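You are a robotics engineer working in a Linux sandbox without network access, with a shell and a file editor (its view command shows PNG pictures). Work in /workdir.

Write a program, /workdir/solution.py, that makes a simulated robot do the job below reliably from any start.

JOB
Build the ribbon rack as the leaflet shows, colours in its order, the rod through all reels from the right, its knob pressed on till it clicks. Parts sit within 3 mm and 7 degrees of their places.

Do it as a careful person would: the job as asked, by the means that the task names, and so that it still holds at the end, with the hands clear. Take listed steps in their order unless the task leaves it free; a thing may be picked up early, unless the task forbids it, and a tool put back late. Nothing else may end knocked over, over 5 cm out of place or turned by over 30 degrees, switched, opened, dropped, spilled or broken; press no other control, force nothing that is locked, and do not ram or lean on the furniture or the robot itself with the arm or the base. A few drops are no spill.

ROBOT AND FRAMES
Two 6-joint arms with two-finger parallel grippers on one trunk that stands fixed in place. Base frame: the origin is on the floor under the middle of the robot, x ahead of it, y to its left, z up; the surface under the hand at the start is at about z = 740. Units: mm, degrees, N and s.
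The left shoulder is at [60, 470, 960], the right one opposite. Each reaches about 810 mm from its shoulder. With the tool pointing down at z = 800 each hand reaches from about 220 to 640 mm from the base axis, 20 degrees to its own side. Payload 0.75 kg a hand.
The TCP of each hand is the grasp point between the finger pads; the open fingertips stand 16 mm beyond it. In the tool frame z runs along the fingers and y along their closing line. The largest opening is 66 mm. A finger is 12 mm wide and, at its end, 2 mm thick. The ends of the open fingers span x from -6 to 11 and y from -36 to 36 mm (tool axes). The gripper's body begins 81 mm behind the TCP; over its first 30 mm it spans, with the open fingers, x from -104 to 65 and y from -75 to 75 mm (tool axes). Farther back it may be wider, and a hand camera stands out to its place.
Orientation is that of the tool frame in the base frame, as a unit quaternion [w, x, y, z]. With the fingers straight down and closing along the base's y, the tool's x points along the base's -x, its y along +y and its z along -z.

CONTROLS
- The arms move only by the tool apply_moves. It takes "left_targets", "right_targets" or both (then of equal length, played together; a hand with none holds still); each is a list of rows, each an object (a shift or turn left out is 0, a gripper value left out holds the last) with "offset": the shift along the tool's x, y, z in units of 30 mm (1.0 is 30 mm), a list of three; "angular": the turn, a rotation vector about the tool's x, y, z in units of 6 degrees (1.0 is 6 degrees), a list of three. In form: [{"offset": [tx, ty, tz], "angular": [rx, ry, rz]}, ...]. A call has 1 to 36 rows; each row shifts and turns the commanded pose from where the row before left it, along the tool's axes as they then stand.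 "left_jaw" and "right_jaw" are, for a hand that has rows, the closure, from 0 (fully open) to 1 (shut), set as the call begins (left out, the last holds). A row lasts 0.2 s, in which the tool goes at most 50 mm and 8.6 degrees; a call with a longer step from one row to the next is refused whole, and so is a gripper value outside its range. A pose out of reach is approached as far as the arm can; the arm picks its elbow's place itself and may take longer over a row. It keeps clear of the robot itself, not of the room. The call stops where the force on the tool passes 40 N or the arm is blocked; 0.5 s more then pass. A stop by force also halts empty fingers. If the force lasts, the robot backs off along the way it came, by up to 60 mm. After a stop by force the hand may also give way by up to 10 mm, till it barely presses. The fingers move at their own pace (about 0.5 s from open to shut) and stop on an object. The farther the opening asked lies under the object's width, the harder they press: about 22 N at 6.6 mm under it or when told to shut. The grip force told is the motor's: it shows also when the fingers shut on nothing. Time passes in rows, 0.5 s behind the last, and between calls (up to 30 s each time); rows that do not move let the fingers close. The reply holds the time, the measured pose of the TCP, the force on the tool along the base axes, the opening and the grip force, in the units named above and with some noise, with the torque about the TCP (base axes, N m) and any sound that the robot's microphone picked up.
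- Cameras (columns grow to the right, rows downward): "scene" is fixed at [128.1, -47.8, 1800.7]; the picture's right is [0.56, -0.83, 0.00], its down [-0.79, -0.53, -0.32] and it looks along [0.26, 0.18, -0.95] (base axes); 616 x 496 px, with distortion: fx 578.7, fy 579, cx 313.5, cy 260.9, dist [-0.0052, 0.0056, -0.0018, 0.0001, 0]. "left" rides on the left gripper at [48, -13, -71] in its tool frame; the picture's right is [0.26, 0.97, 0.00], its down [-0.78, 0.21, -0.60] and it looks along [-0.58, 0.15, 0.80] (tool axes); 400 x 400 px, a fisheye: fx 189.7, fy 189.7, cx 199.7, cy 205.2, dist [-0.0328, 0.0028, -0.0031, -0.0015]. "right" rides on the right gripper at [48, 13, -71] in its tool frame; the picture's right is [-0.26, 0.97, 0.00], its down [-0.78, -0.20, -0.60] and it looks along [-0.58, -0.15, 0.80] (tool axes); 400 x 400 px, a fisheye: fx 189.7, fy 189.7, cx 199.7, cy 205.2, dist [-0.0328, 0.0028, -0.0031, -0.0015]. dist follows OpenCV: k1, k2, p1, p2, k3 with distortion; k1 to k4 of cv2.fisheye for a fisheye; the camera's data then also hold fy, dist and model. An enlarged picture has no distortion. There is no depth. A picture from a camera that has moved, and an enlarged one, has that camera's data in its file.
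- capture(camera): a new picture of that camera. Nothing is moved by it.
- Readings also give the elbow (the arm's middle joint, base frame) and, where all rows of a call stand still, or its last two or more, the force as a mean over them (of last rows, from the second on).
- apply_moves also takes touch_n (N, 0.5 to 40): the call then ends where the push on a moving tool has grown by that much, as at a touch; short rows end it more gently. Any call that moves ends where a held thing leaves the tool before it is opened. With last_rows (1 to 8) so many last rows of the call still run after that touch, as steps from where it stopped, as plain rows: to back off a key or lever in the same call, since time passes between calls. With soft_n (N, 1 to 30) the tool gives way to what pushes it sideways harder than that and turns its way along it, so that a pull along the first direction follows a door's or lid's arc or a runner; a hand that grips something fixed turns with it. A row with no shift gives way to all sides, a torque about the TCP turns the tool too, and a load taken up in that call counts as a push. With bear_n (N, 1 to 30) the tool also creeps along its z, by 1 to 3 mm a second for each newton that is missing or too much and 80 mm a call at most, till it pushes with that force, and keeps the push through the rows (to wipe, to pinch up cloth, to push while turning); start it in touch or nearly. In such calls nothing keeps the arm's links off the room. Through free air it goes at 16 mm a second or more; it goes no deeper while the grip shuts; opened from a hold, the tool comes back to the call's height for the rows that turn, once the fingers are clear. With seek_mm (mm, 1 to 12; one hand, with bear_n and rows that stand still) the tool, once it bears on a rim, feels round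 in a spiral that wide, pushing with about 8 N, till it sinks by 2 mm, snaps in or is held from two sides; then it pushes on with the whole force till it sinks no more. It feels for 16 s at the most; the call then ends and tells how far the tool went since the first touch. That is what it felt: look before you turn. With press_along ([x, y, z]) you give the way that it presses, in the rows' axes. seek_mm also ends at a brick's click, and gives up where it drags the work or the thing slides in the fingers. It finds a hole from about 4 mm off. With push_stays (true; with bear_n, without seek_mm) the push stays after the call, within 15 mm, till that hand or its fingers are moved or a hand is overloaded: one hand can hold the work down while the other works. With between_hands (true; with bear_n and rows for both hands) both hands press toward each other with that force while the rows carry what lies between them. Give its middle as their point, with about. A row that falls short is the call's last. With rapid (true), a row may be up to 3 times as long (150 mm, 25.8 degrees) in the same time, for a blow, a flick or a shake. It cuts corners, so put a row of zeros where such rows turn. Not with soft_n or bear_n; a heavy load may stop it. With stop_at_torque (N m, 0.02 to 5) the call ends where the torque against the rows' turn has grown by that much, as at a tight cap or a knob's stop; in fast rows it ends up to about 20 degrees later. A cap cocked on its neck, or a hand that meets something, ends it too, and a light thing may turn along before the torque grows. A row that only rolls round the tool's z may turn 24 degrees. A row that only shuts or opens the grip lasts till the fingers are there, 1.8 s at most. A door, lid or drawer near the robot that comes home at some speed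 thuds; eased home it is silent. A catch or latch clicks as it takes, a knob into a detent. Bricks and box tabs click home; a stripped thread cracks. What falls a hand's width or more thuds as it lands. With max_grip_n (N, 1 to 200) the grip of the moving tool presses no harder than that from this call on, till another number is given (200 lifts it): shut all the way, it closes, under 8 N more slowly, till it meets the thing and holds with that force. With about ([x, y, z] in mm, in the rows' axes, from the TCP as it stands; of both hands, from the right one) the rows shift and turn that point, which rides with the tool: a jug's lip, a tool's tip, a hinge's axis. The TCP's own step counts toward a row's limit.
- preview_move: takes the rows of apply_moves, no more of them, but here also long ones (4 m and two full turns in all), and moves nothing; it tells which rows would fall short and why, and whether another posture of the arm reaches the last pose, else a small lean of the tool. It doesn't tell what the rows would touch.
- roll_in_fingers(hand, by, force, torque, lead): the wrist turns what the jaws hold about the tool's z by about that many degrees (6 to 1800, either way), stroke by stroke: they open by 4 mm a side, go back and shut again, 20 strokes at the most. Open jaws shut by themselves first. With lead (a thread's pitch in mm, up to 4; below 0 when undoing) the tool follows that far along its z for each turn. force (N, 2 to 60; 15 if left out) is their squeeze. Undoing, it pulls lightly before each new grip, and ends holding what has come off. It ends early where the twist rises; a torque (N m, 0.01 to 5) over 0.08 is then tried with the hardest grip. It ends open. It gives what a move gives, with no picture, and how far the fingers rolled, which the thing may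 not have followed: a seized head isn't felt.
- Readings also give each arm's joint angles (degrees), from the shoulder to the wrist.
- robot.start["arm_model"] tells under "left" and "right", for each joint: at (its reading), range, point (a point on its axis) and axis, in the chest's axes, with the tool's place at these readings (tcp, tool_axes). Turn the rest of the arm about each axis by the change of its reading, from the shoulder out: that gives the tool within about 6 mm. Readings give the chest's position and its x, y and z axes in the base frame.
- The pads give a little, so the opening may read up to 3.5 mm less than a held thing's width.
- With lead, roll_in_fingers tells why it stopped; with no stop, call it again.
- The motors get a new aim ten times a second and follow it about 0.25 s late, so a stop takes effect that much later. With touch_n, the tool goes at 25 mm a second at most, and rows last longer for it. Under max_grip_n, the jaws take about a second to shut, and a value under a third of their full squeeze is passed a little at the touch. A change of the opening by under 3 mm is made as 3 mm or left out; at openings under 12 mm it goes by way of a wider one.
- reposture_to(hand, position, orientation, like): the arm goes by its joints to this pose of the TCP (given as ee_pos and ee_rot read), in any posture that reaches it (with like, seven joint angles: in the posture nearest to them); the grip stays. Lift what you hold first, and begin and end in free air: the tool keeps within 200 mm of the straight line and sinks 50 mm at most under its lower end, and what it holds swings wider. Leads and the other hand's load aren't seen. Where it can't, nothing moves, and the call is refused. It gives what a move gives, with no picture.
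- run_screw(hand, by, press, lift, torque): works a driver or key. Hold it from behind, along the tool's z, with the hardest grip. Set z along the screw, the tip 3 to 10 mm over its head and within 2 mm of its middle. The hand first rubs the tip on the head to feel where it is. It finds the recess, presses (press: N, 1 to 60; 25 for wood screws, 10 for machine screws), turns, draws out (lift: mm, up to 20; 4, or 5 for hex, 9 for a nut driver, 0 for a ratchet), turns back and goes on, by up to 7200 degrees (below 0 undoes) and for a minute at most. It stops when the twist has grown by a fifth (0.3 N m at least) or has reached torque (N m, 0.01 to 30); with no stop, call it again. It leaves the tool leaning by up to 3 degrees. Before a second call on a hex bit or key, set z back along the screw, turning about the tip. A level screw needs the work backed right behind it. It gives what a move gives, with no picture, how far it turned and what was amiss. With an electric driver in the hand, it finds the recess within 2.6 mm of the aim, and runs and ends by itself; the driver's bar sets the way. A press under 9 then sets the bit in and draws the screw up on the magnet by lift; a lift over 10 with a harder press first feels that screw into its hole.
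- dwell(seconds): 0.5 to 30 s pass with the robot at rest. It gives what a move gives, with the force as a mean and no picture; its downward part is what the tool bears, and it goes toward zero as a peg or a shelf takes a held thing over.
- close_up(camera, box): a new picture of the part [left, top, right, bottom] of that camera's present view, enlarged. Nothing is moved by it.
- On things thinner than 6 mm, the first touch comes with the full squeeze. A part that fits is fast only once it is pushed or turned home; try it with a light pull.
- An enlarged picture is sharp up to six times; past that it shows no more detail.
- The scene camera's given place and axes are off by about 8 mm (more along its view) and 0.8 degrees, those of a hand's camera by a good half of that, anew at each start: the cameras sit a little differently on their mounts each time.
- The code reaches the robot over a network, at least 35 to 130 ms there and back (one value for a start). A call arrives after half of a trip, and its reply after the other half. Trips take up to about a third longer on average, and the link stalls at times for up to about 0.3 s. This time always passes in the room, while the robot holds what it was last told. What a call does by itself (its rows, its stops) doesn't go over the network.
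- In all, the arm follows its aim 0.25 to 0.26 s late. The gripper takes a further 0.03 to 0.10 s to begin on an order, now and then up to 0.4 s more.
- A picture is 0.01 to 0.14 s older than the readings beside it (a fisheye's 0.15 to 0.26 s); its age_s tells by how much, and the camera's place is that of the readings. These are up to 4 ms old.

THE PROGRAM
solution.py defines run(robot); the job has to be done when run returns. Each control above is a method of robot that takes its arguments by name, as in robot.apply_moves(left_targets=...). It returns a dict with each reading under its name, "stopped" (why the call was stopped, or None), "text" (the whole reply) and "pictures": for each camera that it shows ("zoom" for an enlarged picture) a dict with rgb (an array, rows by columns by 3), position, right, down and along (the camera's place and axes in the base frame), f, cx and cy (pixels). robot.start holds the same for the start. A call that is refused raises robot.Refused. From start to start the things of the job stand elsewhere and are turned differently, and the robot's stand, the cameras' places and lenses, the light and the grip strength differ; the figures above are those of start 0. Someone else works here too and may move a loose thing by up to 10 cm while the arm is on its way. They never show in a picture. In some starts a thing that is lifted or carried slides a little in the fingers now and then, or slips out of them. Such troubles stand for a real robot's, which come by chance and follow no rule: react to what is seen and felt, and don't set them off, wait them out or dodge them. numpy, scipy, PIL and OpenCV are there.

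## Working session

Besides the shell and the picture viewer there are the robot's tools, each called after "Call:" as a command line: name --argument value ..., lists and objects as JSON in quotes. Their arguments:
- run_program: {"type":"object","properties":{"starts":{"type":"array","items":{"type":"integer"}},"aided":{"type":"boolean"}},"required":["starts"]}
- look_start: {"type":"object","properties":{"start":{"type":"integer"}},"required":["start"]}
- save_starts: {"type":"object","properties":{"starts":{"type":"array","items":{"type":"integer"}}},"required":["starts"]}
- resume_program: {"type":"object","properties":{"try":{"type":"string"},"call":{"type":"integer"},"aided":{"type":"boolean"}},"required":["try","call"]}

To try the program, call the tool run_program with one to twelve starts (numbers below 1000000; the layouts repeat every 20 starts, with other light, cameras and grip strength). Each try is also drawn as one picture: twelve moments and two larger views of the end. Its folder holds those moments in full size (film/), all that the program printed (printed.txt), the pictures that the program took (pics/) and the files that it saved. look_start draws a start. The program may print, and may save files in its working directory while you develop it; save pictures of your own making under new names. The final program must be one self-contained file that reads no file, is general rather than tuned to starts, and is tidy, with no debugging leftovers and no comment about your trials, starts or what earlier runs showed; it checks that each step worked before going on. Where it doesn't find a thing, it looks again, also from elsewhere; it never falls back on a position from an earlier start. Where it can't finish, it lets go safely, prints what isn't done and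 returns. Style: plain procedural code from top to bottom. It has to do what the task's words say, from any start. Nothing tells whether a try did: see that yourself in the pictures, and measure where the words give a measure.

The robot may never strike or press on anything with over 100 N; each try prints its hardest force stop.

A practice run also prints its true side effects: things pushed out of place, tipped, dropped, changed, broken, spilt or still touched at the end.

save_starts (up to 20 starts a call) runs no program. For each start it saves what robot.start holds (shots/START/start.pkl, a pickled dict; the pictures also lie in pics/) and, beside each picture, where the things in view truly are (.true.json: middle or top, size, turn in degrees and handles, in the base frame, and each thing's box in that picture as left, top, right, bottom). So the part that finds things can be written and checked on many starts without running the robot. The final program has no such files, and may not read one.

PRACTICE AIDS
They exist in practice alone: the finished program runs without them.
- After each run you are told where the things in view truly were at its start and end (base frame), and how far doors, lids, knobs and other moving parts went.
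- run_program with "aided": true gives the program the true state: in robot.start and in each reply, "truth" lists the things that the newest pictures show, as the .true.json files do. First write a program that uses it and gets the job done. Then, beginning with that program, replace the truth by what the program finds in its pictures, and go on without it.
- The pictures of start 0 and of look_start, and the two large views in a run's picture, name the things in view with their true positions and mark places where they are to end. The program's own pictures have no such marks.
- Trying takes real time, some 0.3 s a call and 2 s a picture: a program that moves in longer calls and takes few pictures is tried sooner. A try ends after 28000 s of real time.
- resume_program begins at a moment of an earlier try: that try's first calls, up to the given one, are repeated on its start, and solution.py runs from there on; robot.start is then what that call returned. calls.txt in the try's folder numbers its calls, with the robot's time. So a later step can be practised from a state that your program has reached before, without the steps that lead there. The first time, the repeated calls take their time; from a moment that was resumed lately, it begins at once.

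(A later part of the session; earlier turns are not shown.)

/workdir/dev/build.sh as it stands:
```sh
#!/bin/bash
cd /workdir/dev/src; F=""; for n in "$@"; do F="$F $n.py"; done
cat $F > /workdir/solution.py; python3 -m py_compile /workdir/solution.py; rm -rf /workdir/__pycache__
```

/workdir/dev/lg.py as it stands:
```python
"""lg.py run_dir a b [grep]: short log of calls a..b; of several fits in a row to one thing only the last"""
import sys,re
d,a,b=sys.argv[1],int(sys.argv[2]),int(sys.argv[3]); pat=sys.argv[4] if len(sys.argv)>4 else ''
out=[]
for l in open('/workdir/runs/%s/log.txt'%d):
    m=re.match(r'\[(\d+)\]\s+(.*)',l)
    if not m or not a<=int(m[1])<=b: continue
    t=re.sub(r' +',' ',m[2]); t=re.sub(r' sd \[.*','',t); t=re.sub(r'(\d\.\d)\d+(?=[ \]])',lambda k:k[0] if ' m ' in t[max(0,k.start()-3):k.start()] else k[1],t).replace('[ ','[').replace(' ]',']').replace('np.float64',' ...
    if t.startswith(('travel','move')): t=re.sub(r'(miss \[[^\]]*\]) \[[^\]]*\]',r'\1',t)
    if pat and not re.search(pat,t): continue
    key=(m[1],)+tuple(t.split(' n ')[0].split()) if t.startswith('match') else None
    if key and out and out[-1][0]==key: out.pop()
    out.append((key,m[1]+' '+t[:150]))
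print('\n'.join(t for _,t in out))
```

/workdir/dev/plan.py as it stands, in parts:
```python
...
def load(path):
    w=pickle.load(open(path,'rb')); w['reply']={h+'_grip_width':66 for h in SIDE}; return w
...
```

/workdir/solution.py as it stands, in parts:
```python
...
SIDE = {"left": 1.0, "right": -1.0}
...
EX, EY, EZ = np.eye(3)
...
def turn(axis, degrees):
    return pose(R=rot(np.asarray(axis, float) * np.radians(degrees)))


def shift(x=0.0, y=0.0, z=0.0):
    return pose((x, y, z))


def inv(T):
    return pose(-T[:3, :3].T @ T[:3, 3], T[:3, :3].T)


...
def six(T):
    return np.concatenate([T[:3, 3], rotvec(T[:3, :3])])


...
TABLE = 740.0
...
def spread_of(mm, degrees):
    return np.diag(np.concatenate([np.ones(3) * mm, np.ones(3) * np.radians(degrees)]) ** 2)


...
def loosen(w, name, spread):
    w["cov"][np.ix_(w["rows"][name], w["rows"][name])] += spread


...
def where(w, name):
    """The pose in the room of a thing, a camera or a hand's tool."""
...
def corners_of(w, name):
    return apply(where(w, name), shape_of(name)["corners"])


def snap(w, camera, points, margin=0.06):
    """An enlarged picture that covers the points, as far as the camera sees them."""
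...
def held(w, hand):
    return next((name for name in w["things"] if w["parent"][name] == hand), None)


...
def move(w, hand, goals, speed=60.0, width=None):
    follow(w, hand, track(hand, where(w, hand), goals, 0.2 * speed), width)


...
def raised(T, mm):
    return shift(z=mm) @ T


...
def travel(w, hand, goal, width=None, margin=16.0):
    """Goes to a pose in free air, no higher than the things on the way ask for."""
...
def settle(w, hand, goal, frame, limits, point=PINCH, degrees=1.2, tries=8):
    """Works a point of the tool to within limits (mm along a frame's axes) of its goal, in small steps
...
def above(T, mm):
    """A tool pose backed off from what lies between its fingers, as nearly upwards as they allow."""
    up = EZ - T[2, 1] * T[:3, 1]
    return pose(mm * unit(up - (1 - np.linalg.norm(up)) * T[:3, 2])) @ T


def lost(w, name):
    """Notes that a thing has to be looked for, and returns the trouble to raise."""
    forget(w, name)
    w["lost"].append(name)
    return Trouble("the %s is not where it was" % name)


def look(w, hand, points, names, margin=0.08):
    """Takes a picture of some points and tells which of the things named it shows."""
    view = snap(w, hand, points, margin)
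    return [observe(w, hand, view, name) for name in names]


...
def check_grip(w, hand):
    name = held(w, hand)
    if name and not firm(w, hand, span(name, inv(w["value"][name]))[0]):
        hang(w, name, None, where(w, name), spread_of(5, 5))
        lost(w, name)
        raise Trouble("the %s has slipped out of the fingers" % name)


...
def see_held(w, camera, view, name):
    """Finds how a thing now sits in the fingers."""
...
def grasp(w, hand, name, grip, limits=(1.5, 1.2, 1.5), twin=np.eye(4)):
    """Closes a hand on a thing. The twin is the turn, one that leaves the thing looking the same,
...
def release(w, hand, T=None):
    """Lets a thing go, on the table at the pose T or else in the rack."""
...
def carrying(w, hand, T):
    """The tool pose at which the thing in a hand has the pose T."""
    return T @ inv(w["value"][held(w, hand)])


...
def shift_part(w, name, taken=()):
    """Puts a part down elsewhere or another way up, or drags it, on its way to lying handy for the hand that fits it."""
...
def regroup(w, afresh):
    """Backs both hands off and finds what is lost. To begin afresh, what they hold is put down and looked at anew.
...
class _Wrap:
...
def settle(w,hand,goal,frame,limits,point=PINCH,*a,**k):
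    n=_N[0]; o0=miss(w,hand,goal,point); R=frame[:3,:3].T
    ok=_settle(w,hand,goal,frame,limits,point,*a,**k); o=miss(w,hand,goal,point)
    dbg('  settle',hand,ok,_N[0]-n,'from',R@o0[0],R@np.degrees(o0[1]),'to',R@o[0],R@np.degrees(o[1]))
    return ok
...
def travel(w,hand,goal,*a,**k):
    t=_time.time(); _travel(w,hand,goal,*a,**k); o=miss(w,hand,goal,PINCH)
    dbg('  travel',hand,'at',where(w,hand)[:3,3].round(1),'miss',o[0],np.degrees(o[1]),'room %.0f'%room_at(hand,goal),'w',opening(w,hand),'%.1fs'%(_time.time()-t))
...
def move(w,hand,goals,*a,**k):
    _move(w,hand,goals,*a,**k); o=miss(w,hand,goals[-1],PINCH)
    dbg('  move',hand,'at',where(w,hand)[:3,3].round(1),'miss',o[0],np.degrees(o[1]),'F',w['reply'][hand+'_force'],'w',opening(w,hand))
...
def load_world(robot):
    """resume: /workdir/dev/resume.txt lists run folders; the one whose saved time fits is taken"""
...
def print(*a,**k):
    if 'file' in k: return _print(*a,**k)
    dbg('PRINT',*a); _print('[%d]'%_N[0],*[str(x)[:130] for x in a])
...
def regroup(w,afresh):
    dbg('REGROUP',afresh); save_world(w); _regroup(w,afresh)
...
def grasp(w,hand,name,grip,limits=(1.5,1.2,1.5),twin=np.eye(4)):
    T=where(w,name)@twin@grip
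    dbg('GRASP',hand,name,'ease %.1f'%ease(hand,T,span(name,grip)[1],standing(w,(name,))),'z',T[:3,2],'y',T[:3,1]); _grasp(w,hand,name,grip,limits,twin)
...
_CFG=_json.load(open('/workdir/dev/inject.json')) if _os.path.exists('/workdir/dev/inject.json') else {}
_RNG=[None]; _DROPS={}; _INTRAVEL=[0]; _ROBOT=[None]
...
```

```bash
cd /workdir/dev; R=../runs/031_start138; python3 mont.py 3 0.8 $R/ov_0241_l.jpg $R/ov_0301_l.jpg $R/ov_0373_l.jpg; sed -n 88,135p src/debug.py; cat resume.txt
```

```text
_centre_rod=centre_rod
def centre_rod(w):
    _centre_rod(w); dbg('  CENTRED',{n:round(float((between(w,'base',n)-SEAT[n])[0,3]),1) for n in list(SEAT)[:13]})
def save_world(w):
    pickle.dump({k:v for k,v in w.items() if k not in ('robot','reply')},open('w_%d.pkl'%_N[0],'wb'))
def load_world(robot):
    """resume: /workdir/dev/resume.txt lists run folders; the one whose saved time fits is taken"""
    import glob
    best=None
    for line in open('/workdir/dev/resume.txt').read().split('\n'):
        if line.strip():
            run,n=line.split(); w=pickle.load(open('/workdir/runs/%s/w_%s.pkl'%(run,n),'rb'))
            d=sum(np.linalg.norm(w['read'][h][:3,3]-robot.start[h+'_ee_pos']) for h in SIDE)
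            if best is None or d<best[0]: best=(d,w,int(n),run)
    d,w,n,run=best; _N[0]=n; w['robot']=robot; take_reply(w,robot.start); dbg('RESUMED',run,n,d)
    return w
_print=print
def print(*a,**k):
    if 'file' in k: return _print(*a,**k)
    dbg('PRINT',*a); _print('[%d]'%_N[0],*[str(x)[:130] for x in a])
def _stepwrap(d,f):
    def g(w,*a):
        dbg('STEP',d); w['todo']=d; save_world(w); return f(w,*a)
    return g
STEPS[:]=[(d,_stepwrap(d,globals()[f.__name__]),*a) for d,f,*a in STEPS]
_regroup=regroup
def regroup(w,afresh):
    dbg('REGROUP',afresh); save_world(w); _regroup(w,afresh)
_easiest=easiest
def easiest(hand,name,T,grip,others):
    return _easiest(hand,name,T,grip,others)
_grasp=grasp
def grasp(w,hand,name,grip,limits=(1.5,1.2,1.5),twin=np.eye(4)):
    T=where(w,name)@twin@grip
    dbg('GRASP',hand,name,'ease %.1f'%ease(hand,T,span(name,grip)[1],standing(w,(name,))),'z',T[:3,2],'y',T[:3,1]); _grasp(w,hand,name,grip,limits,twin)
_plan_shift=plan_shift
def plan_shift(w,name,*a):
    t=_time.time(); r=_plan_shift(w,name,*a)
    if r is None: dbg('SHIFT none','%.1fs'%(_time.time()-t)); return r
    dbg('SHIFT',name,r[0],'to',r[3][:3,3],'up',r[3][2,:3],'tool z',(r[3]@r[1])[:3,2],'%.1fs'%(_time.time()-t)); return r
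_plan_drag=plan_drag
def plan_drag(w,name,*a):
    t=_time.time(); r=_plan_drag(w,name,*a); dbg('DRAG',name,r[0],r[1][:3,3],'tool z',r[1][:3,2],'way',r[2][-1],len(r[2]),'%.1fs'%(_time.time()-t)); return r
_choose_site=choose_site
def choose_site(w):
    r=_choose_site(w); T=where(w,'base'); dbg('SITE',(r[:2,3],yaw_of(r)),'now',T[:2,3],yaw_of(T)); return r
import os as _os, json as _json
_CFG=_json.load(open('/workdir/dev/inject.json')) if _os.path.exists('/workdir/dev/inject.json') else {}
015_start8 60
```

View /workdir/dev/v.png

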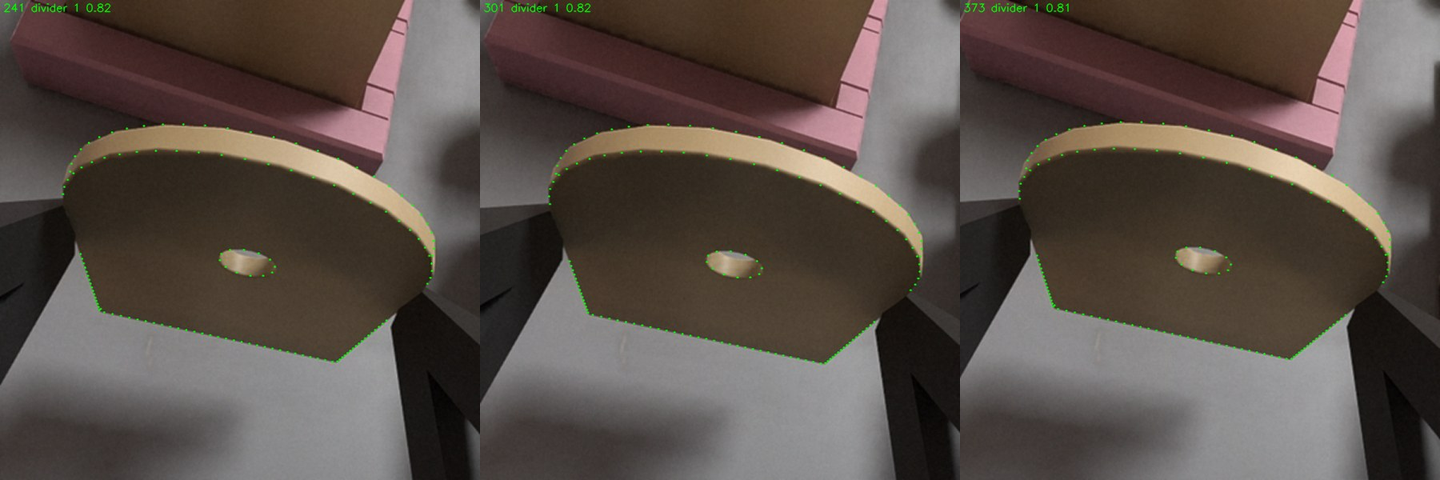

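```bash
cd /workdir/dev; cat b.sh; cat > src/x10.py <<'E'

_LEANS=iter([0,2,2,3.5,2,5,2,0,3.5,2,3.5,0,2,3.5]); _last=[None]
_put=put_down
def put_down(w,hand,T):
    name=held(w,hand)
    if T[2,2]<0.9: return _put(w,hand,T)
    lean=next(_LEANS); s=-np.sign(carrying(w,hand,T)[:3,2]@T[:3,0]); U=T@turn(EY,s*lean)
    _last[0]=(hand,inv(w['value'][name]),T)
    def tilt(): return s*np.degrees(six(inv(T)@where(w,name))[4])
    travel(w, hand, raised(carrying(w, hand, U), 25))
    check_grip(w, hand)
    see_held(w, hand, snap(w, hand, corners_of(w, name), 0.1), name)
    move(w, hand, [raised(carrying(w, hand, U), 7)], 30)
    settle(w, hand, raised(carrying(w, hand, U), 7), shift(), (4, 4, 3), degrees=1)
    t0=tilt()
    move(w, hand, [raised(carrying(w, hand, U), -1.5)], 20)
    t1=tilt(); z=where(w,name)[2,3]-TABLE; F=w['reply'][hand+'_force']
    see_held(w, hand, snap(w, hand, corners_of(w, name), 0.1), name)
    t2=tilt(); G=where(w,name); H=where(w,hand)
    release(w, hand, T)
    dh=(inv(G)[:3,:3]@(where(w,hand)-H)[:3,3])*[s,1,1]
    loosen(w,name,spread_of(0.1,[0.1,2,0.1]))
    ok=look(w,hand,corners_of(w,name),[name],0.1); t3=tilt(); d=(inv(G)@where(w,name))[:3,3]*[s,1,1]
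    move(w, hand, [above(where(w, hand), 45)])
    ok2=look(w,hand,corners_of(w,name),[name],0.15)
    print('LEAN %.1f: air %.1f down %.1f seen %.1f z %.1f Fz %.1f'%(lean,t0,t1,t2,z,F[2]),'hand',dh.round(1),'open',ok,'%.1f'%t3,d.round(1),'up',ok2)
    if not ok2[0]: raise lost(w,name)
def run(robot):
    r=_Wrap(robot); _ROBOT[0]=r; _CFG.clear(); _RNG[0]=np.random.default_rng(0); w=load_world(r); w['vain searches']=0
    name=w['todo'][len('setting in the '):]
    for k in range(40):
        try:
            if w['lost'] or any(held(w,h) for h in SIDE): regroup(w,False)
            if where(w,name)[2,2]>0.9 and _last[0]:
                hand,grip,T=_last[0]; grasp(w,hand,name,grip,(1.5,.8,.8)); move(w,hand,[raised(where(w,hand),30)],40); put_down(w,hand,T)
            else: shift_part(w,name)
        except Trouble as e: print(e)
        except StopIteration: break
E
cat > x.sh <<'E'
#!/bin/bash
# experiment build: ./x.sh x10
./b.sh debug; cat src/$1.py >> ../solution.py
E
chmod +x x.sh; echo "031_start138 209" > resume.txt; ./x.sh x10; sed -n 205,212p ../runs/031_start138/calls.txt | cut -c1-100; python3 - <<'E'
import pickle
c=pickle.load(open('../runs/031_start138/calls.pkl','rb'))['calls']
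print([(i+1,x[0]) for i,x in enumerate(c)][204:212], sum(isinstance(x[2],str) for x in c[:212]))
E
```

```text
#!/bin/bash
cd /workdir/dev; ./build.sh geo shape parts fit belief room move grip find handle site steps main "$@"
205 462.3 s apply_moves
206 462.4 s close_up
207 469.9 s apply_moves
208 470.0 s close_up
209 470.7 s capture
210 479.3 s apply_moves
211 480.5 s apply_moves
212 480.6 s close_up
[(205, 'apply_moves'), (206, 'close_up'), (207, 'apply_moves'), (208, 'close_up'), (209, 'capture'), (210, 'apply_moves'), (211, 'apply_moves'), (212, 'close_up')] 0
```

Call:
resume_program --try "031_start138" --call 209 --aided false

```text
start 138: the program ran to its end; ended at 3359 s after 884 calls; force stops 0; side effects: none; picture: runs/032_start138/film.png
truly, at the start (base frame, mm): ribbon rack base middle [569.0, -10.0, 752.0], turned -62.0 degrees; rack end middle [564.0, 425.0, 784.0], turned -77.0 degrees; rack divider middle [573.0, 386.0, 783.0], turned -77.0 degrees; rack divider middle [582.0, 347.0, 783.0], turned -77.0 degrees; rack divider middle [591.0, 308.0, 783.0], turned -77.0 degrees; rack divider middle [600.0, 269.0, 783.0], turned -77.0 degrees; rack end middle [609.0, 230.0, 784.0], turned -77.0 degrees; red satin reel middle [371.0, 144.0, 778.0], turned 93.0 degrees; yellow satin reel middle [363.0, 305.0, 778.0], turned 93.0 degrees; green satin reel middle [373.0, 90.0, 778.0], turned 93.0 degrees; blue satin reel middle [366.0, 251.0, 778.0], turned 92.0 degrees; purple satin reel middle [368.0, 198.0, 778.0], turned 93.0 degrees; reel rod middle [385.0, -221.0, 760.0], turned -15.0 degrees; guide bar middle [324.0, -219.0, 762.0], turned -104.0 degrees; rod knob middle [399.0, 22.0, 750.0], turned 2.0 degrees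; reel cradle middle [368.0, 198.0, 747.0], turned -87.0 degrees
truly, at the end (base frame, mm): ribbon rack base middle [502.0, 33.0, 752.0], turned -92.0 degrees; rack end middle [506.0, 113.0, 786.0], turned -92.0 degrees; rack divider middle [573.0, 386.0, 783.0], turned -77.0 degrees; rack divider middle [582.0, 347.0, 783.0], turned -77.0 degrees; rack divider middle [596.0, 610.0, 742.0], turned -106.0 degrees; rack divider middle [514.0, 79.0, 785.0], turned -92.0 degrees; rack end middle [499.0, -47.0, 786.0], turned -92.0 degrees; red satin reel middle [371.0, 144.0, 778.0], turned 174.0 degrees; yellow satin reel middle [363.0, 305.0, 778.0], turned 174.0 degrees; green satin reel middle [373.0, 90.0, 778.0], turned 174.0 degrees; blue satin reel middle [366.0, 251.0, 778.0], turned 174.0 degrees; purple satin reel middle [368.0, 197.0, 779.0], turned 137.0 degrees; reel rod middle [385.0, -221.0, 760.0], turned -15.0 degrees; guide bar middle [324.0, -219.0, 762.0], turned -104.0 degrees; rod knob middle [399.0, 22.0, 750.0], turned 2.0 degrees
0 [ 0.4 -0.3  0.4] up [False]
[291] the divider 1 is not where it was
[340] LEAN 2.0: air 2.1 down 2.2 seen 2.0 z -0.2 Fz 1.5 hand [ 0.6  0.5 -0.6] open [True] -0.2 [-0.   0.1  0.1] up [True]
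[358] LEAN 3.5: air 3.6 down 3.7 seen 3.6 z -0.1 Fz 2.2 hand [ 0.8  0.9 -0.8] open [False] -0.0 [1.7 0.8 0.2] up [False]
[358] the divider 1 is not where it was
[410] LEAN 2.0: air 2.0 down 2.2 seen 1.9 z -0.5 Fz 3.4 hand [ 0.1  0.6 -0.2] open [False] -0.0 [ 0.4 -1.9  0.5] up [False]
[410] the divider 1 is not where it was
[454] LEAN 5.0: air 4.9 down 5.0 seen 4.9 z -0.4 Fz 3.5 hand [ 0.4  0.3 -0.2] open [False] -0.0 [1.  0.9 0.2] up [False]
[454] the divider 1 is not where it was
[482] LEAN 2.0: air 1.9 down 2.2 seen 2.1 z -0.8 Fz 4.7 hand [-1.5  1.6 -0.4] open [False] -0.0 [-1.6  0.9  0.4] up [False]
[482] the divider 1 is not where it was
[506] stopped in row 34 (left hand): the held thing left the tool; the commanded pose is now the measured one
[507] the divider 1 has slipped out of the fingers
[545] the divider 1 is not where it was
[674] the rest is not where it was
[701] the right hand has nothing to take its bearings from
[717] the right hand has nothing to take its bearings from
[739] the right hand has nothing to take its bearings from
[756] the right hand has nothing to take its bearings from
[771] the right hand has nothing to take its bearings from
[795] the right hand has nothing to take its bearings from
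[811] the right hand has nothing to take its bearings from
[827] the right hand has nothing to take its bearings from
[843] the right hand has nothing to take its bearings from
[859] the right hand has nothing to take its bearings from
[875] the right hand has nothing to take its bearings from
[893] the right hand has nothing to take its bearings from
[910] the right hand has nothing to take its bearings from
[926] the right hand has nothing to take its bearings from
[944] the right hand has nothing to take its bearings from
[963] the right hand has nothing to take its bearings from
[979] the right hand has nothing to take its bearings from
[996] the right hand has nothing to take its bearings from
[1015] the right hand has nothing to take its bearings from
[1031] the right hand has nothing to take its bearings from
[1047] the right hand has nothing to take its bearings from
[1063] the right hand has nothing to take its bearings from
[1076] the right hand has nothing to take its bearings from
[1093] the right hand has nothing to take its bearings from
```

```bash
cd /workdir/dev; grep -h "LEAN\|FOUND" ../runs/032_start138/log.txt | cut -c1-170 | head -24; python3 lg.py 032_start138 660 720 | cut -c1-170 | grep -v likely | head -70
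```

```text
[240] PRINT LEAN 0.0: air 0.5 down 0.3 seen 0.1 z -0.5 Fz 4.9 hand [ 0.9  1.  -2.3] open [False] -0.0 [ 0.8 -0.2  0.6] up [False]
[251] FOUND divider 1 [482.7 217.4 741.7] yaw 102.4 up [-1.   -0.   -0.01]
[291] PRINT LEAN 2.0: air 2.2 down 2.3 seen 2.1 z -0.7 Fz 2.7 hand [ 1.2  1.1 -1.3] open [False] -0.0 [ 0.4 -0.3  0.4] up [False]
[302] FOUND divider 1 [479.6 226.2 742.9] yaw 145.4 up [-1.   -0.01 -0.  ]
[340] PRINT LEAN 2.0: air 2.1 down 2.2 seen 2.0 z -0.2 Fz 1.5 hand [ 0.6  0.5 -0.6] open [True] -0.2 [-0.   0.1  0.1] up [True]
[358] PRINT LEAN 3.5: air 3.6 down 3.7 seen 3.6 z -0.1 Fz 2.2 hand [ 0.8  0.9 -0.8] open [False] -0.0 [1.7 0.8 0.2] up [False]
[369] FOUND divider 1 [478.3 200.2 741.4] yaw -88.5 up [-1.    0.    0.01]
[410] PRINT LEAN 2.0: air 2.0 down 2.2 seen 1.9 z -0.5 Fz 3.4 hand [ 0.1  0.6 -0.2] open [False] -0.0 [ 0.4 -1.9  0.5] up [False]
[421] FOUND divider 1 [481.6 221.3 742.5] yaw 138.9 up [-1. -0. -0.]
[454] PRINT LEAN 5.0: air 4.9 down 5.0 seen 4.9 z -0.4 Fz 3.5 hand [ 0.4  0.3 -0.2] open [False] -0.0 [1.  0.9 0.2] up [False]
[465] FOUND divider 1 [477.7 200.3 742.5] yaw 165.5 up [-1.    0.01  0.  ]
[482] PRINT LEAN 2.0: air 1.9 down 2.2 seen 2.1 z -0.8 Fz 4.7 hand [-1.5  1.6 -0.4] open [False] -0.0 [-1.6  0.9  0.4] up [False]
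[494] FOUND divider 1 [415.3 417.8 742. ] yaw 150.4 up [-1.   -0.    0.01]
[545] FOUND divider 1 [548.5 405.  753.2] yaw -48.5 up [-1.    0.    0.01]
660 travel left at [212.7 529.5 1057.6] miss [2.3 0.4 2.3] room 76 w 65.9 5.3s
661 match left divider 1 None
662 match left divider 1 None
663 match left divider 1 None
664 travel left at [207.7 81.5 933.] miss [1.5 -0.9 -0.8] room 142 w 65.9 6.1s
665 match left stand None
665 match left base n 354 m 0.67 odd 1.9 chg [-1.0 -0.1 0.1 0.2 0.1 -0.0]
665 match left rest n 166 m 0.61 odd 4.3 chg [-0.2 0.8 -1.8 0.0 0.1 -0.]
666 match left divider 1 n 94 m 0.35 odd 17.4 chg [2.2 26.3 -10.8 33.1 0.2 -0.9]
667 match left divider 1 None
667 match left divider 1 n 74 m 0.26 odd 4.5 chg [20.9 24.0 -18.1 -1.3 -14.0 1.3]
667 match left divider 1 None
667 match left divider 1 n 41 m 0.61 odd 13.2 chg [34.3 14.4 24.6 -22.4 -13.1 1.3]
668 match left divider 1 n 45 m 0.62 odd 0.7 chg [5.5 1.5 0.0 0.0 -1.1 0.1]
669 travel left at [217.2 530.2 1058.6] miss [-2.1 -0.2 1.3] room 76 w 65.9 5.8s
670 travel right at [351.3 -223.4 883.3] miss [-1.3 0.3 -3.3] room 129 w 65.9 4.2s
671 match right right n 114 m 0.80 odd 1.5 chg [0.7 -0.9 -1.1 0.2 -0.0 -0.4]
672 match right rest n 201 m 0.54 odd 7.4 chg [0.2 14.7 -0.3 1.6 -1.4 0.8]
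673 travel right at [350. -166.7 861.5] miss [0.4 1.7 -1.1] room 23 w 65.9 3.9s
674 match right rest n 222 m 0.45 odd 17.6 chg [-0.7 6.4 7.3 -0.6 -1.0 0.2]
674 PRINT the rest is not where it was
674 REGROUP False
677 move right at [350.6 -166.6 913.1] miss [-0.5 -0.2 -1.9] F [0.8, 1.5, -1.1] w 65.9
677 FIND divider 1
678 travel right at [215.5 -529.7 1058.6] miss [-0.4 -0.2 1.3] room 76 w 65.9 4.6s
679 match scene stand n 750 m 0.69 odd 0.2 chg [-0.0 0.0 0.0 0.0 0. 0.]
679 match scene base n 737 m 0.63 odd 0.1 chg [0.0 0.0 0.0 -0.0 0.0 -0.0]
680 match scene divider 1 n 188 m 0.50 odd 5.7 chg [19.2 -13.5 1.2 -1.8 0.6 -2.5]
681 match scene divider 1 n 188 m 0.49 odd 0.3 chg [1.4 -0.6 0.8 -0.0 -0.1 -0.1]
682 travel left at [580.2 561.4 891.4] miss [2.1 -0.0 0.5] room 78 w 65.9 4.3s
683 match left divider 1 n 189 m 0.16 odd 53.6 chg [12.9 0.6 13.0 1.6 0.4 0.5]
684 travel left at [212.8 528.1 1058.8] miss [2.3 1.8 1.1] room 76 w 65.9 4.3s
685 match scene divider 1 n 151 m 0.74 odd 1.1 chg [-13.4 -25.7 0.0 1.9 6.0 0.5]
686 match scene divider 1 n 182 m 0.74 odd 13.9 chg [-0.0 6.7 -0.5 5.0 0.1 0.1]
687 travel left at [545.9 311.5 911.2] miss [0.2 0.3 2.4] room 106 w 65.9 3.9s
688 match left stand n 405 m 0.66 odd 0.8 chg [0.3 -0.6 -0.5 -0.1 -0.2 0.0]
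688 match left divider 1 n 140 m 0.55 odd 51.2 chg [3.1 3.3 3.3 3.4 -0.8 -6.7]
689 travel left at [215.3 530.6 1057.9] miss [-0.2 -0.5 2.1] room 76 w 65.9 3.6s
690 match scene divider 1 n 176 m 0.40 odd 10.5 chg [-12.5 16.4 -10.9 14.5 -16.2 -3.1]
691 match scene divider 1 n 158 m 0.32 odd 11.6 chg [2.4 8.5 -8.9 27.8 0.1 0.0]
692 match scene divider 1 n 182 m 0.45 odd 26.0 chg [-16.7 7.9 -6.2 -25.0 -2.6 0.5]
693 match scene divider 1 n 144 m 0.73 odd 0.3 chg [0.7 -10.8 2.2 -0.2 2.4 -0.2]
694 match scene divider 1 n 214 m 0.73 odd 1.8 chg [-0.2 -0.1 4.8 3.3 0.1 0.2]
695 travel left at [475.2 65.8 923.6] miss [-0.6 -0.0 0.0] room 68 w 65.9 5.7s
696 match left knob n 34 m 0.65 odd 0.6 chg [0.0 -0.1 0.8 0. -0.0 -0.1]
696 match left base n 429 m 0.73 odd 1.5 chg [0.0 -0.5 -0.7 -0.2 0.1 0.0]
696 match left divider 1 n 161 m 0.28 odd 6.8 chg [-7.0 -1.5 3.1 -0.3 -0.3 -0.9]
697 travel left at [212.4 529.8 1055.6] miss [2.7 0.2 4.3] room 76 w 65.9 4.7s
698 travel right at [225.4 -256.8 934.] miss [0.1 1.1 -1.7] room 111 w 65.9 5.0s
699 match right stand None
699 match right base n 148 m 0.62 odd 25.0 chg [15.9 8.0 -12.6 -0.6 -1.8 -1.3]
700 match right divider 1 n 140 m 0.56 odd 6.8 chg [-3.1 21.6 14.9 11.1 -10.4 9.3]
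701 match right divider 1 n 138 m 0.54 odd 1.0 chg [-0.0 0.1 -0.0 0.1 0.1 0.3]
701 PRINT the right hand has nothing to take its bearings from
701 REGROUP False
703 FIND divider 1
704 travel right at [215.2 -527.5 1058.3] miss [-0.2 -2.6 1.6] room 76 w 65.9 4.9s
705 match scene stand n 750 m 0.69 odd 0.2 chg [-0.0 0.0 0.0 0.0 0. 0.]
705 match scene base n 736 m 0.63 odd 0.1 chg [0.0 0.0 0.0 -0.0 0.0 -0.0]
706 match scene divider 1 n 188 m 0.47 odd 9.8 chg [24.5 -9.4 3.3 -12.9 -7.5 12.4]
707 match scene divider 1 n 188 m 0.47 odd 0.2 chg [0.2 -0.1 0.1 -0.0 0.0 0.0]
708 travel left at [578. 557.6 898.2] miss [0.0 1.0 0.6] room 81 w 65.9 4.0s
709 match left divider 1 n 190 m 0.11 odd 22.8 chg [-3.9 1.8 6.3 1.8 -0.0 0.8]
710 travel left at [215.1 530.4 1058.9] miss [-0.0 -0.3 1.0] room 76 w 65.9 3.5s
711 match scene divider 1 n 185 m 0.68 odd 1.0 chg [-13.6 -20.6 1.3 0.9 6.2 0.6]
712 match scene divider 1 n 183 m 0.71 odd 0.0 chg [0.0 0.0 -0.1 0.2 -0. 0.0]
713 travel left at [548.7 311.4 915.2] miss [-0.4 0.8 0.2] room 107 w 65.9 3.2s
714 match left stand n 402 m 0.64 odd 0.2 chg [0.3 -0.0 -0.2 -0. -0.1 0.0]
714 match left divider 1 n 163 m 0.53 odd 56.5 chg [0.8 8.4 1.1 8.0 -0.3 -5.9]
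715 travel left at [217. 532. 1057.3] miss [-1.9 -2.0 2.6] room 76 w 65.9 3.0s
```

```bash
cd /workdir/dev; python3 lg.py 031_start138 606 660 | cut -c1-170 | grep -v likely | head -60; ls ../runs/031_start138/ov_06[01]*
```

```text
606 TRUE divider 2 (([-8.4, -11.2, -3.9]), [503.0, 31.0, 792.0], -92.0, 24)
606 STEP setting in the divider 2
606 SHIFT divider 2 right to [300. -40. 740.] up [0. 0. 1.] tool z [-0.6 0.3 -0.6] 0.8s
607 travel left at [217.1 529.1 1055.9] miss [-1.9 0.8 4.0] room 76 w 65.9 9.3s
608 travel right at [348.7 -224.3 881.7] miss [1.4 0.7 -1.5] room 129 w 65.9 6.2s
609 match right right n 114 m 0.80 odd 1.5 chg [0.7 -0.9 -1.1 0.1 0. -0.4]
610 match right rest n 259 m 0.53 odd 8.8 chg [-0.3 14.2 -0.5 1.3 -1.3 0.8]
611 travel right at [304. -293.7 860.8] miss [0.2 0.9 -0.2] room 28 w 65.9 6.1s
612 match right rest n 300 m 0.56 odd 23.3 chg [-9.5 -1.6 -0.9 -1.4 0.6 0.5]
614 travel right at [349. -168.1 860.2] miss [1.6 2.6 0.3] room 23 w 65.9 12.4s
615 match right rest n 257 m 0.46 odd 36.0 chg [-0.8 6.3 8.0 -0.9 -0.2 0.8]
615 PRINT Trouble while setting in the divider 2: the rest is not where it was
615 REGROUP True
618 move right at [348.5 -168.8 912.4] miss [0.1 0.8 -2.7] F [-0.3, -0.3, -1.9] w 65.9
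618 FIND rest
619 travel right at [213. -530.2 1057.1] miss [2.0 0.2 2.8] room 76 w 65.9 6.9s
620 match scene stand n 780 m 0.72 odd 0.2 chg [-0.0 0.0 0.0 0.0 -0. 0.0]
620 match scene base n 585 m 0.59 odd 0.2 chg [-0.0 0.0 0.0 0. -0.0 0.]
621 match scene rest n 561 m 0.72 odd 0.5 chg [-2.7 3.9 0.0 -0.0 -0.0 0.9]
622 match scene rest n 561 m 0.70 odd 0.8 chg [0.0 -0.1 0.0 -0.0 -0.0 0.]
622 FOUND rest [339.5 -233.5 740.] yaw -104.7 up [0. -0. 1.]
622 STEP setting in the divider 2
623 GRASP left divider 2 ease 2.1 z [0.2 -0.4 -0.8] y [0.0 0.9 -0.4]
624 travel left at [496.4 53.1 863.3] miss [-0.3 0.1 -0.4] room 79 w 19.7 7.6s
625 match left divider 2 n 128 m 0.73 odd 6.3 chg [0.7 -1.3 -0.2 0.3 0.2 -0.6]
626 move left at [498.2 35.4 821.4] miss [-1.5 -0.4 0.0] F [-3.5, 2.9, 0.8] w 19.8
627 match left divider 2 n 136 m 0.42 odd 6.7 chg [-1.5 0.0 0.5 -0.0 -0.1 0.0]
631 settle left True 4 from [1.3 -2.0 -0.9] [0.0 -0.0 0.1] to [1.6 -0.4 -1.2] [-0.2 0.1 -0.2]
632 jaw left 0 14.1 33.3
632 PRINT Trouble while setting in the divider 2: the divider 2 is not where it was
632 REGROUP False
634 move left at [501.4 58.9 865.] miss [0.5 -0.3 2.4] F [3.5, -3.6, -1.6] w 23.7
635 FIND divider 2
636 travel left at [215.8 530. 1058.3] miss [-0.7 0. 1.7] room 76 w 65.9 9.8s
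637 match scene stand n 780 m 0.73 odd 0.1 chg [-0.0 0.0 0.0 0. 0. 0.0]
637 match scene base n 718 m 0.55 odd 0.2 chg [0.0 0.0 0.0 0. -0. 0.0]
637 match scene rest n 342 m 0.68 odd 1.1 chg [-0.1 0.0 0.0 0.0 -0.0 -0.0]
638 match scene divider 2 n 170 m 0.67 odd 9.5 chg [14.4 -18.2 -2.5 -15.4 -12.3 0.1]
639 match scene divider 2 n 137 m 0.67 odd 0.0 chg [0.0 -0.0 -0.3 0.0 0.0 -0.]
640 travel left at [507.8 83.4 909.4] miss [-0.6 -3. -0.1] room 25 w 65.9 8.4s
641 match left base n 524 m 0.72 odd 1.2 chg [0.6 -0.5 -0.3 -0.0 0.0 0.1]
641 match left divider 2 n 128 m 0.67 odd 3.2 chg [-1.1 0.9 1.7 -0.0 0.8 -0.0]
642 travel left at [481.7 49.6 916.8] miss [-0.9 -0.7 2.7] room 53 w 65.9 6.9s
643 match left base n 359 m 0.67 odd 1.3 chg [0.1 -0.1 -0.4 -0.2 0.1 -0.]
643 match left divider 2 n 168 m 0.70 odd 1.3 chg [-0.5 -0.4 -0.2 -0.0 -0.6 -0.8]
643 FOUND divider 2 [494.6 5.4 756.1] yaw 85.7 up [-0.4 0.0 0.9]
644 TRUE divider 2 (([-8.8, -9.7, -2.6]), [505.0, 30.0, 792.0], -92.0, 24)
644 STEP setting in the divider 2
644 SHIFT divider 2 right to [300. -40. 740.] up [0. 0. 1.] tool z [-0.6 0.3 -0.6] 0.8s
645 travel left at [216.3 528. 1058.6] miss [-1.1 1.9 1.3] room 76 w 65.9 7.7s
646 travel right at [351.6 -222.7 882.4] miss [-0.4 -1.1 -2.3] room 129 w 65.9 5.9s
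647 match right right n 116 m 0.80 odd 0.2 chg [0.0 0. -0.0 0.0 -0.0 -0.0]
648 match right rest n 262 m 0.63 odd 5.1 chg [0.5 0.5 1.9 -0.2 -0.3 0.3]
649 travel right at [306. -293. 864.3] miss [-0.8 -0.0 -3.8] room 28 w 65.9 5.3s
650 match right rest n 291 m 0.58 odd 13.5 chg [-1.6 -0.5 -2.8 -0.7 -0.0 -0.3]
652 travel right at [351.1 -167. 859.7] miss [0.3 1.3 0.7] room 23 w 65.9 12.0s
653 match right rest n 260 m 0.46 odd 43.0 chg [-0.5 5.8 7.8 -0.9 -0.3 0.8]
653 PRINT Trouble while setting in the divider 2: the rest is not where it was
653 REGROUP False
656 move right at [351.3 -167.5 908.7] miss [-0.4 0.4 0.4] F [0.1, 0.0, -1.6] w 65.9
../runs/031_start138/ov_0600_s.jpg
../runs/031_start138/ov_0601_s.jpg
../runs/031_start138/ov_0603_l.jpg
../runs/031_start138/ov_0605_l.jpg
../runs/031_start138/ov_0609_r.jpg
../runs/031_start138/ov_0610_r.jpg
../runs/031_start138/ov_0612_r.jpg
../runs/031_start138/ov_0615_r.jpg
```

```bash
cd /workdir/dev; R=../runs/031_start138; python3 mont.py 4 0.75 $R/ov_0610_r.jpg $R/ov_0612_r.jpg $R/ov_0615_r.jpg $R/ov_0622_s.jpg; grep -n "rest" -A14 src/parts.py | sed -n 1,40p; grep -h "match [a-z]* rest" ../runs/03[01]*/log.txt ../runs/029*/log.txt | grep -v scene | grep -v None | awk '{printf "%s/%s ",$8,$10}' | fold -w 200 | head -12
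```

```text
131:def rest_shape():
132-    shape = new_shape()
133-    add_box(shape, (-60, 60), (-55, 55), (0, 4), foot=True)
134-    for xs in ((-55, -45), (45, 55)):
135-        add_box(shape, xs, (-55, 55), (4, 15.7))
136-    return shape
137-
138-
139-def on_leaflet(across, up):
140-    return np.array([across, 0.53 * up, 0.848 * up])
141-
142-
143-def leaflet_shape():
144-    shape = new_shape()
145-    sheet = [on_leaflet(across, up) for across, up in ((-212.5, 0), (212.5, 0), (212.5, 298), (-212.5, 298))]
--
168:          "cradle": cradle_shape(), "rest": rest_shape(), "leaflet": leaflet_shape()}
169-
170-
171-def kind_of(name):
172-    return name.split()[0]
173-
174-
175-def shape_of(name):
176-    return SHAPES[kind_of(name)]
0.60/6.3 0.62/3.2 0.57/5.3 0.59/2.6 0.57/6.4 0.56/4.5 0.55/7.7 0.59/1.7 0.60/4.5 0.61/1.4 0.53/3.6 0.55/4.9 0.59/8.4 0.58/4.3 0.60/6.5 0.60/7.9 0.56/5.6 0.60/4.1 0.59/1.9 0.63/3.8 0.53/7.2 0.57/2.7 0.
56/1.5 0.62/4.1 0.68/2.5 0.64/2.4 0.64/1.4 0.75/2.6 0.71/2.6 0.63/1.3 0.72/3.9 0.67/2.3 0.57/2.4 0.64/2.5 0.70/1.0 0.58/1.8 0.54/0.3 0.61/2.7 0.61/5.2 0.64/1.2 0.50/0.2 0.59/15.1 0.62/5.2 0.62/3.2 0.5
7/2.6 0.57/1.3 0.59/7.8 0.60/3.0 0.65/7.1 0.68/1.0 0.57/2.0 0.79/0.4 0.84/0.4 0.66/0.6 0.53/8.8 0.56/23.3 0.45/59.7 0.46/36.0 0.63/5.1 0.58/13.5 0.40/49.4 0.46/43.0 0.64/6.5 0.60/11.1 0.45/71.1 0.47/4
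6.7 0.63/5.8 0.60/9.5 0.39/41.9 0.46/44.7 0.64/5.7 0.59/9.2 0.45/66.9 0.46/36.9 0.64/0.4 0.67/1.4 0.59/6.6 0.56/7.8 0.65/0.6 0.57/7.0 0.60/5.0 0.63/4.7 0.50/1.3 0.62/4.9 0.47/0.8 0.62/0.4 0.55/0.9 0.5
8/2.0 0.65/2.7 0.64/0.5 0.64/0.7 0.53/1.8 0.60/6.3 0.69/1.1 0.59/2.6 0.54/2.0 0.59/3.7 0.59/0.9 0.59/5.3 0.62/1.8 0.68/3.3 0.67/0.8 0.63/3.7 0.69/3.7 0.67/1.8 0.60/1.4 0.59/2.1 0.69/2.2 0.66/2.9 0.64/
2.3 0.63/3.4 0.63/2.3 0.59/0.4 0.52/1.0 0.62/0.8 0.51/0.7 0.59/0.4 0.51/0.7 0.68/1.2 0.63/1.6 0.61/1.8 0.63/1.9 0.59/0.3 0.64/3.1 0.52/0.5 0.68/1.0 0.67/2.8 0.63/1.1 0.64/0.3 0.57/1.6 0.54/0.5 0.58/0.
5 0.62/1.2 0.63/2.3 0.61/2.7 0.69/1.1 0.69/1.0 0.62/2.2 0.68/1.4 0.68/0.6 0.61/0.9 0.69/1.2 0.63/0.6 0.61/1.3 0.63/1.3 0.60/0.7 0.59/0.2 0.72/2.4 0.52/1.1 0.60/0.8 0.54/0.4 0.62/0.8 0.60/0.5 0.61/1.2 
0.67/0.8 0.62/2.2 0.68/1.3 0.64/1.1 0.70/1.1 0.68/0.4 0.69/0.9 0.63/0.2 0.62/1.2 0.64/2.2 0.60/0.1 0.52/1.3 0.52/0.4 0.60/0.3 0.52/0.8 0.50/0.6 0.60/0.5 0.61/1.2 0.64/1.8 0.60/1.6 0.68/0.3 0.62/1.0 0.
65/0.9 0.58/10.1 0.57/3.4 0.49/0.7 0.41/0.5 0.64/6.4 0.68/1.8 0.64/6.4 0.64/12.2 0.72/4.9 0.72/6.1 0.71/1.2 0.67/5.1 0.69/0.3 0.64/2.2 0.56/0.9 0.49/0.4 0.62/4.9 0.57/0.2 0.65/1.6 0.68/0.9 0.72/2.7 0.
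61/1.7 0.51/0.1 0.64/3.0 0.55/0.1 0.66/1.1 0.70/0.3 0.71/1.3 0.63/1.6 0.52/0.9 0.61/2.1 0.56/0.1 0.65/1.3 0.69/0.2 0.72/1.3 0.63/1.0 0.54/0.8 0.61/1.4 0.52/0.4 0.66/0.8 0.68/0.6 0.72/1.2 0.62/1.1 0.51
/0.3 0.61/1.1 0.55/0.2 0.65/0.6 0.69/0.1 0.71/0.8 0.63/1.0 0.53/0.1 0.59/1.6 0.53/0.2 0.66/0.8 0.70/0.1 0.72/0.9 0.65/1.0 0.53/0.0 0.61/1.5 0.51/0.3 0.65/0.7 0.70/0.3 0.71/0.6 0.63/0.8 0.51/0.5 0.60/1
2.6 0.65/4.1 0.59/0.5 0.75/0.5 0.54/0.4 0.80/0.3 0.69/0.7 0.80/0.5 0.69/0.9 0.81/0.2 0.69/0.6 0.81/0.1 0.68/0.4 0.45/1.6 0.82/0.9 0.60/2.0 0.76/0.9 0.60/0.7 0.62/3.2 0.57/0.8 0.81/0.2 0.69/0.4 0.81/0.
```

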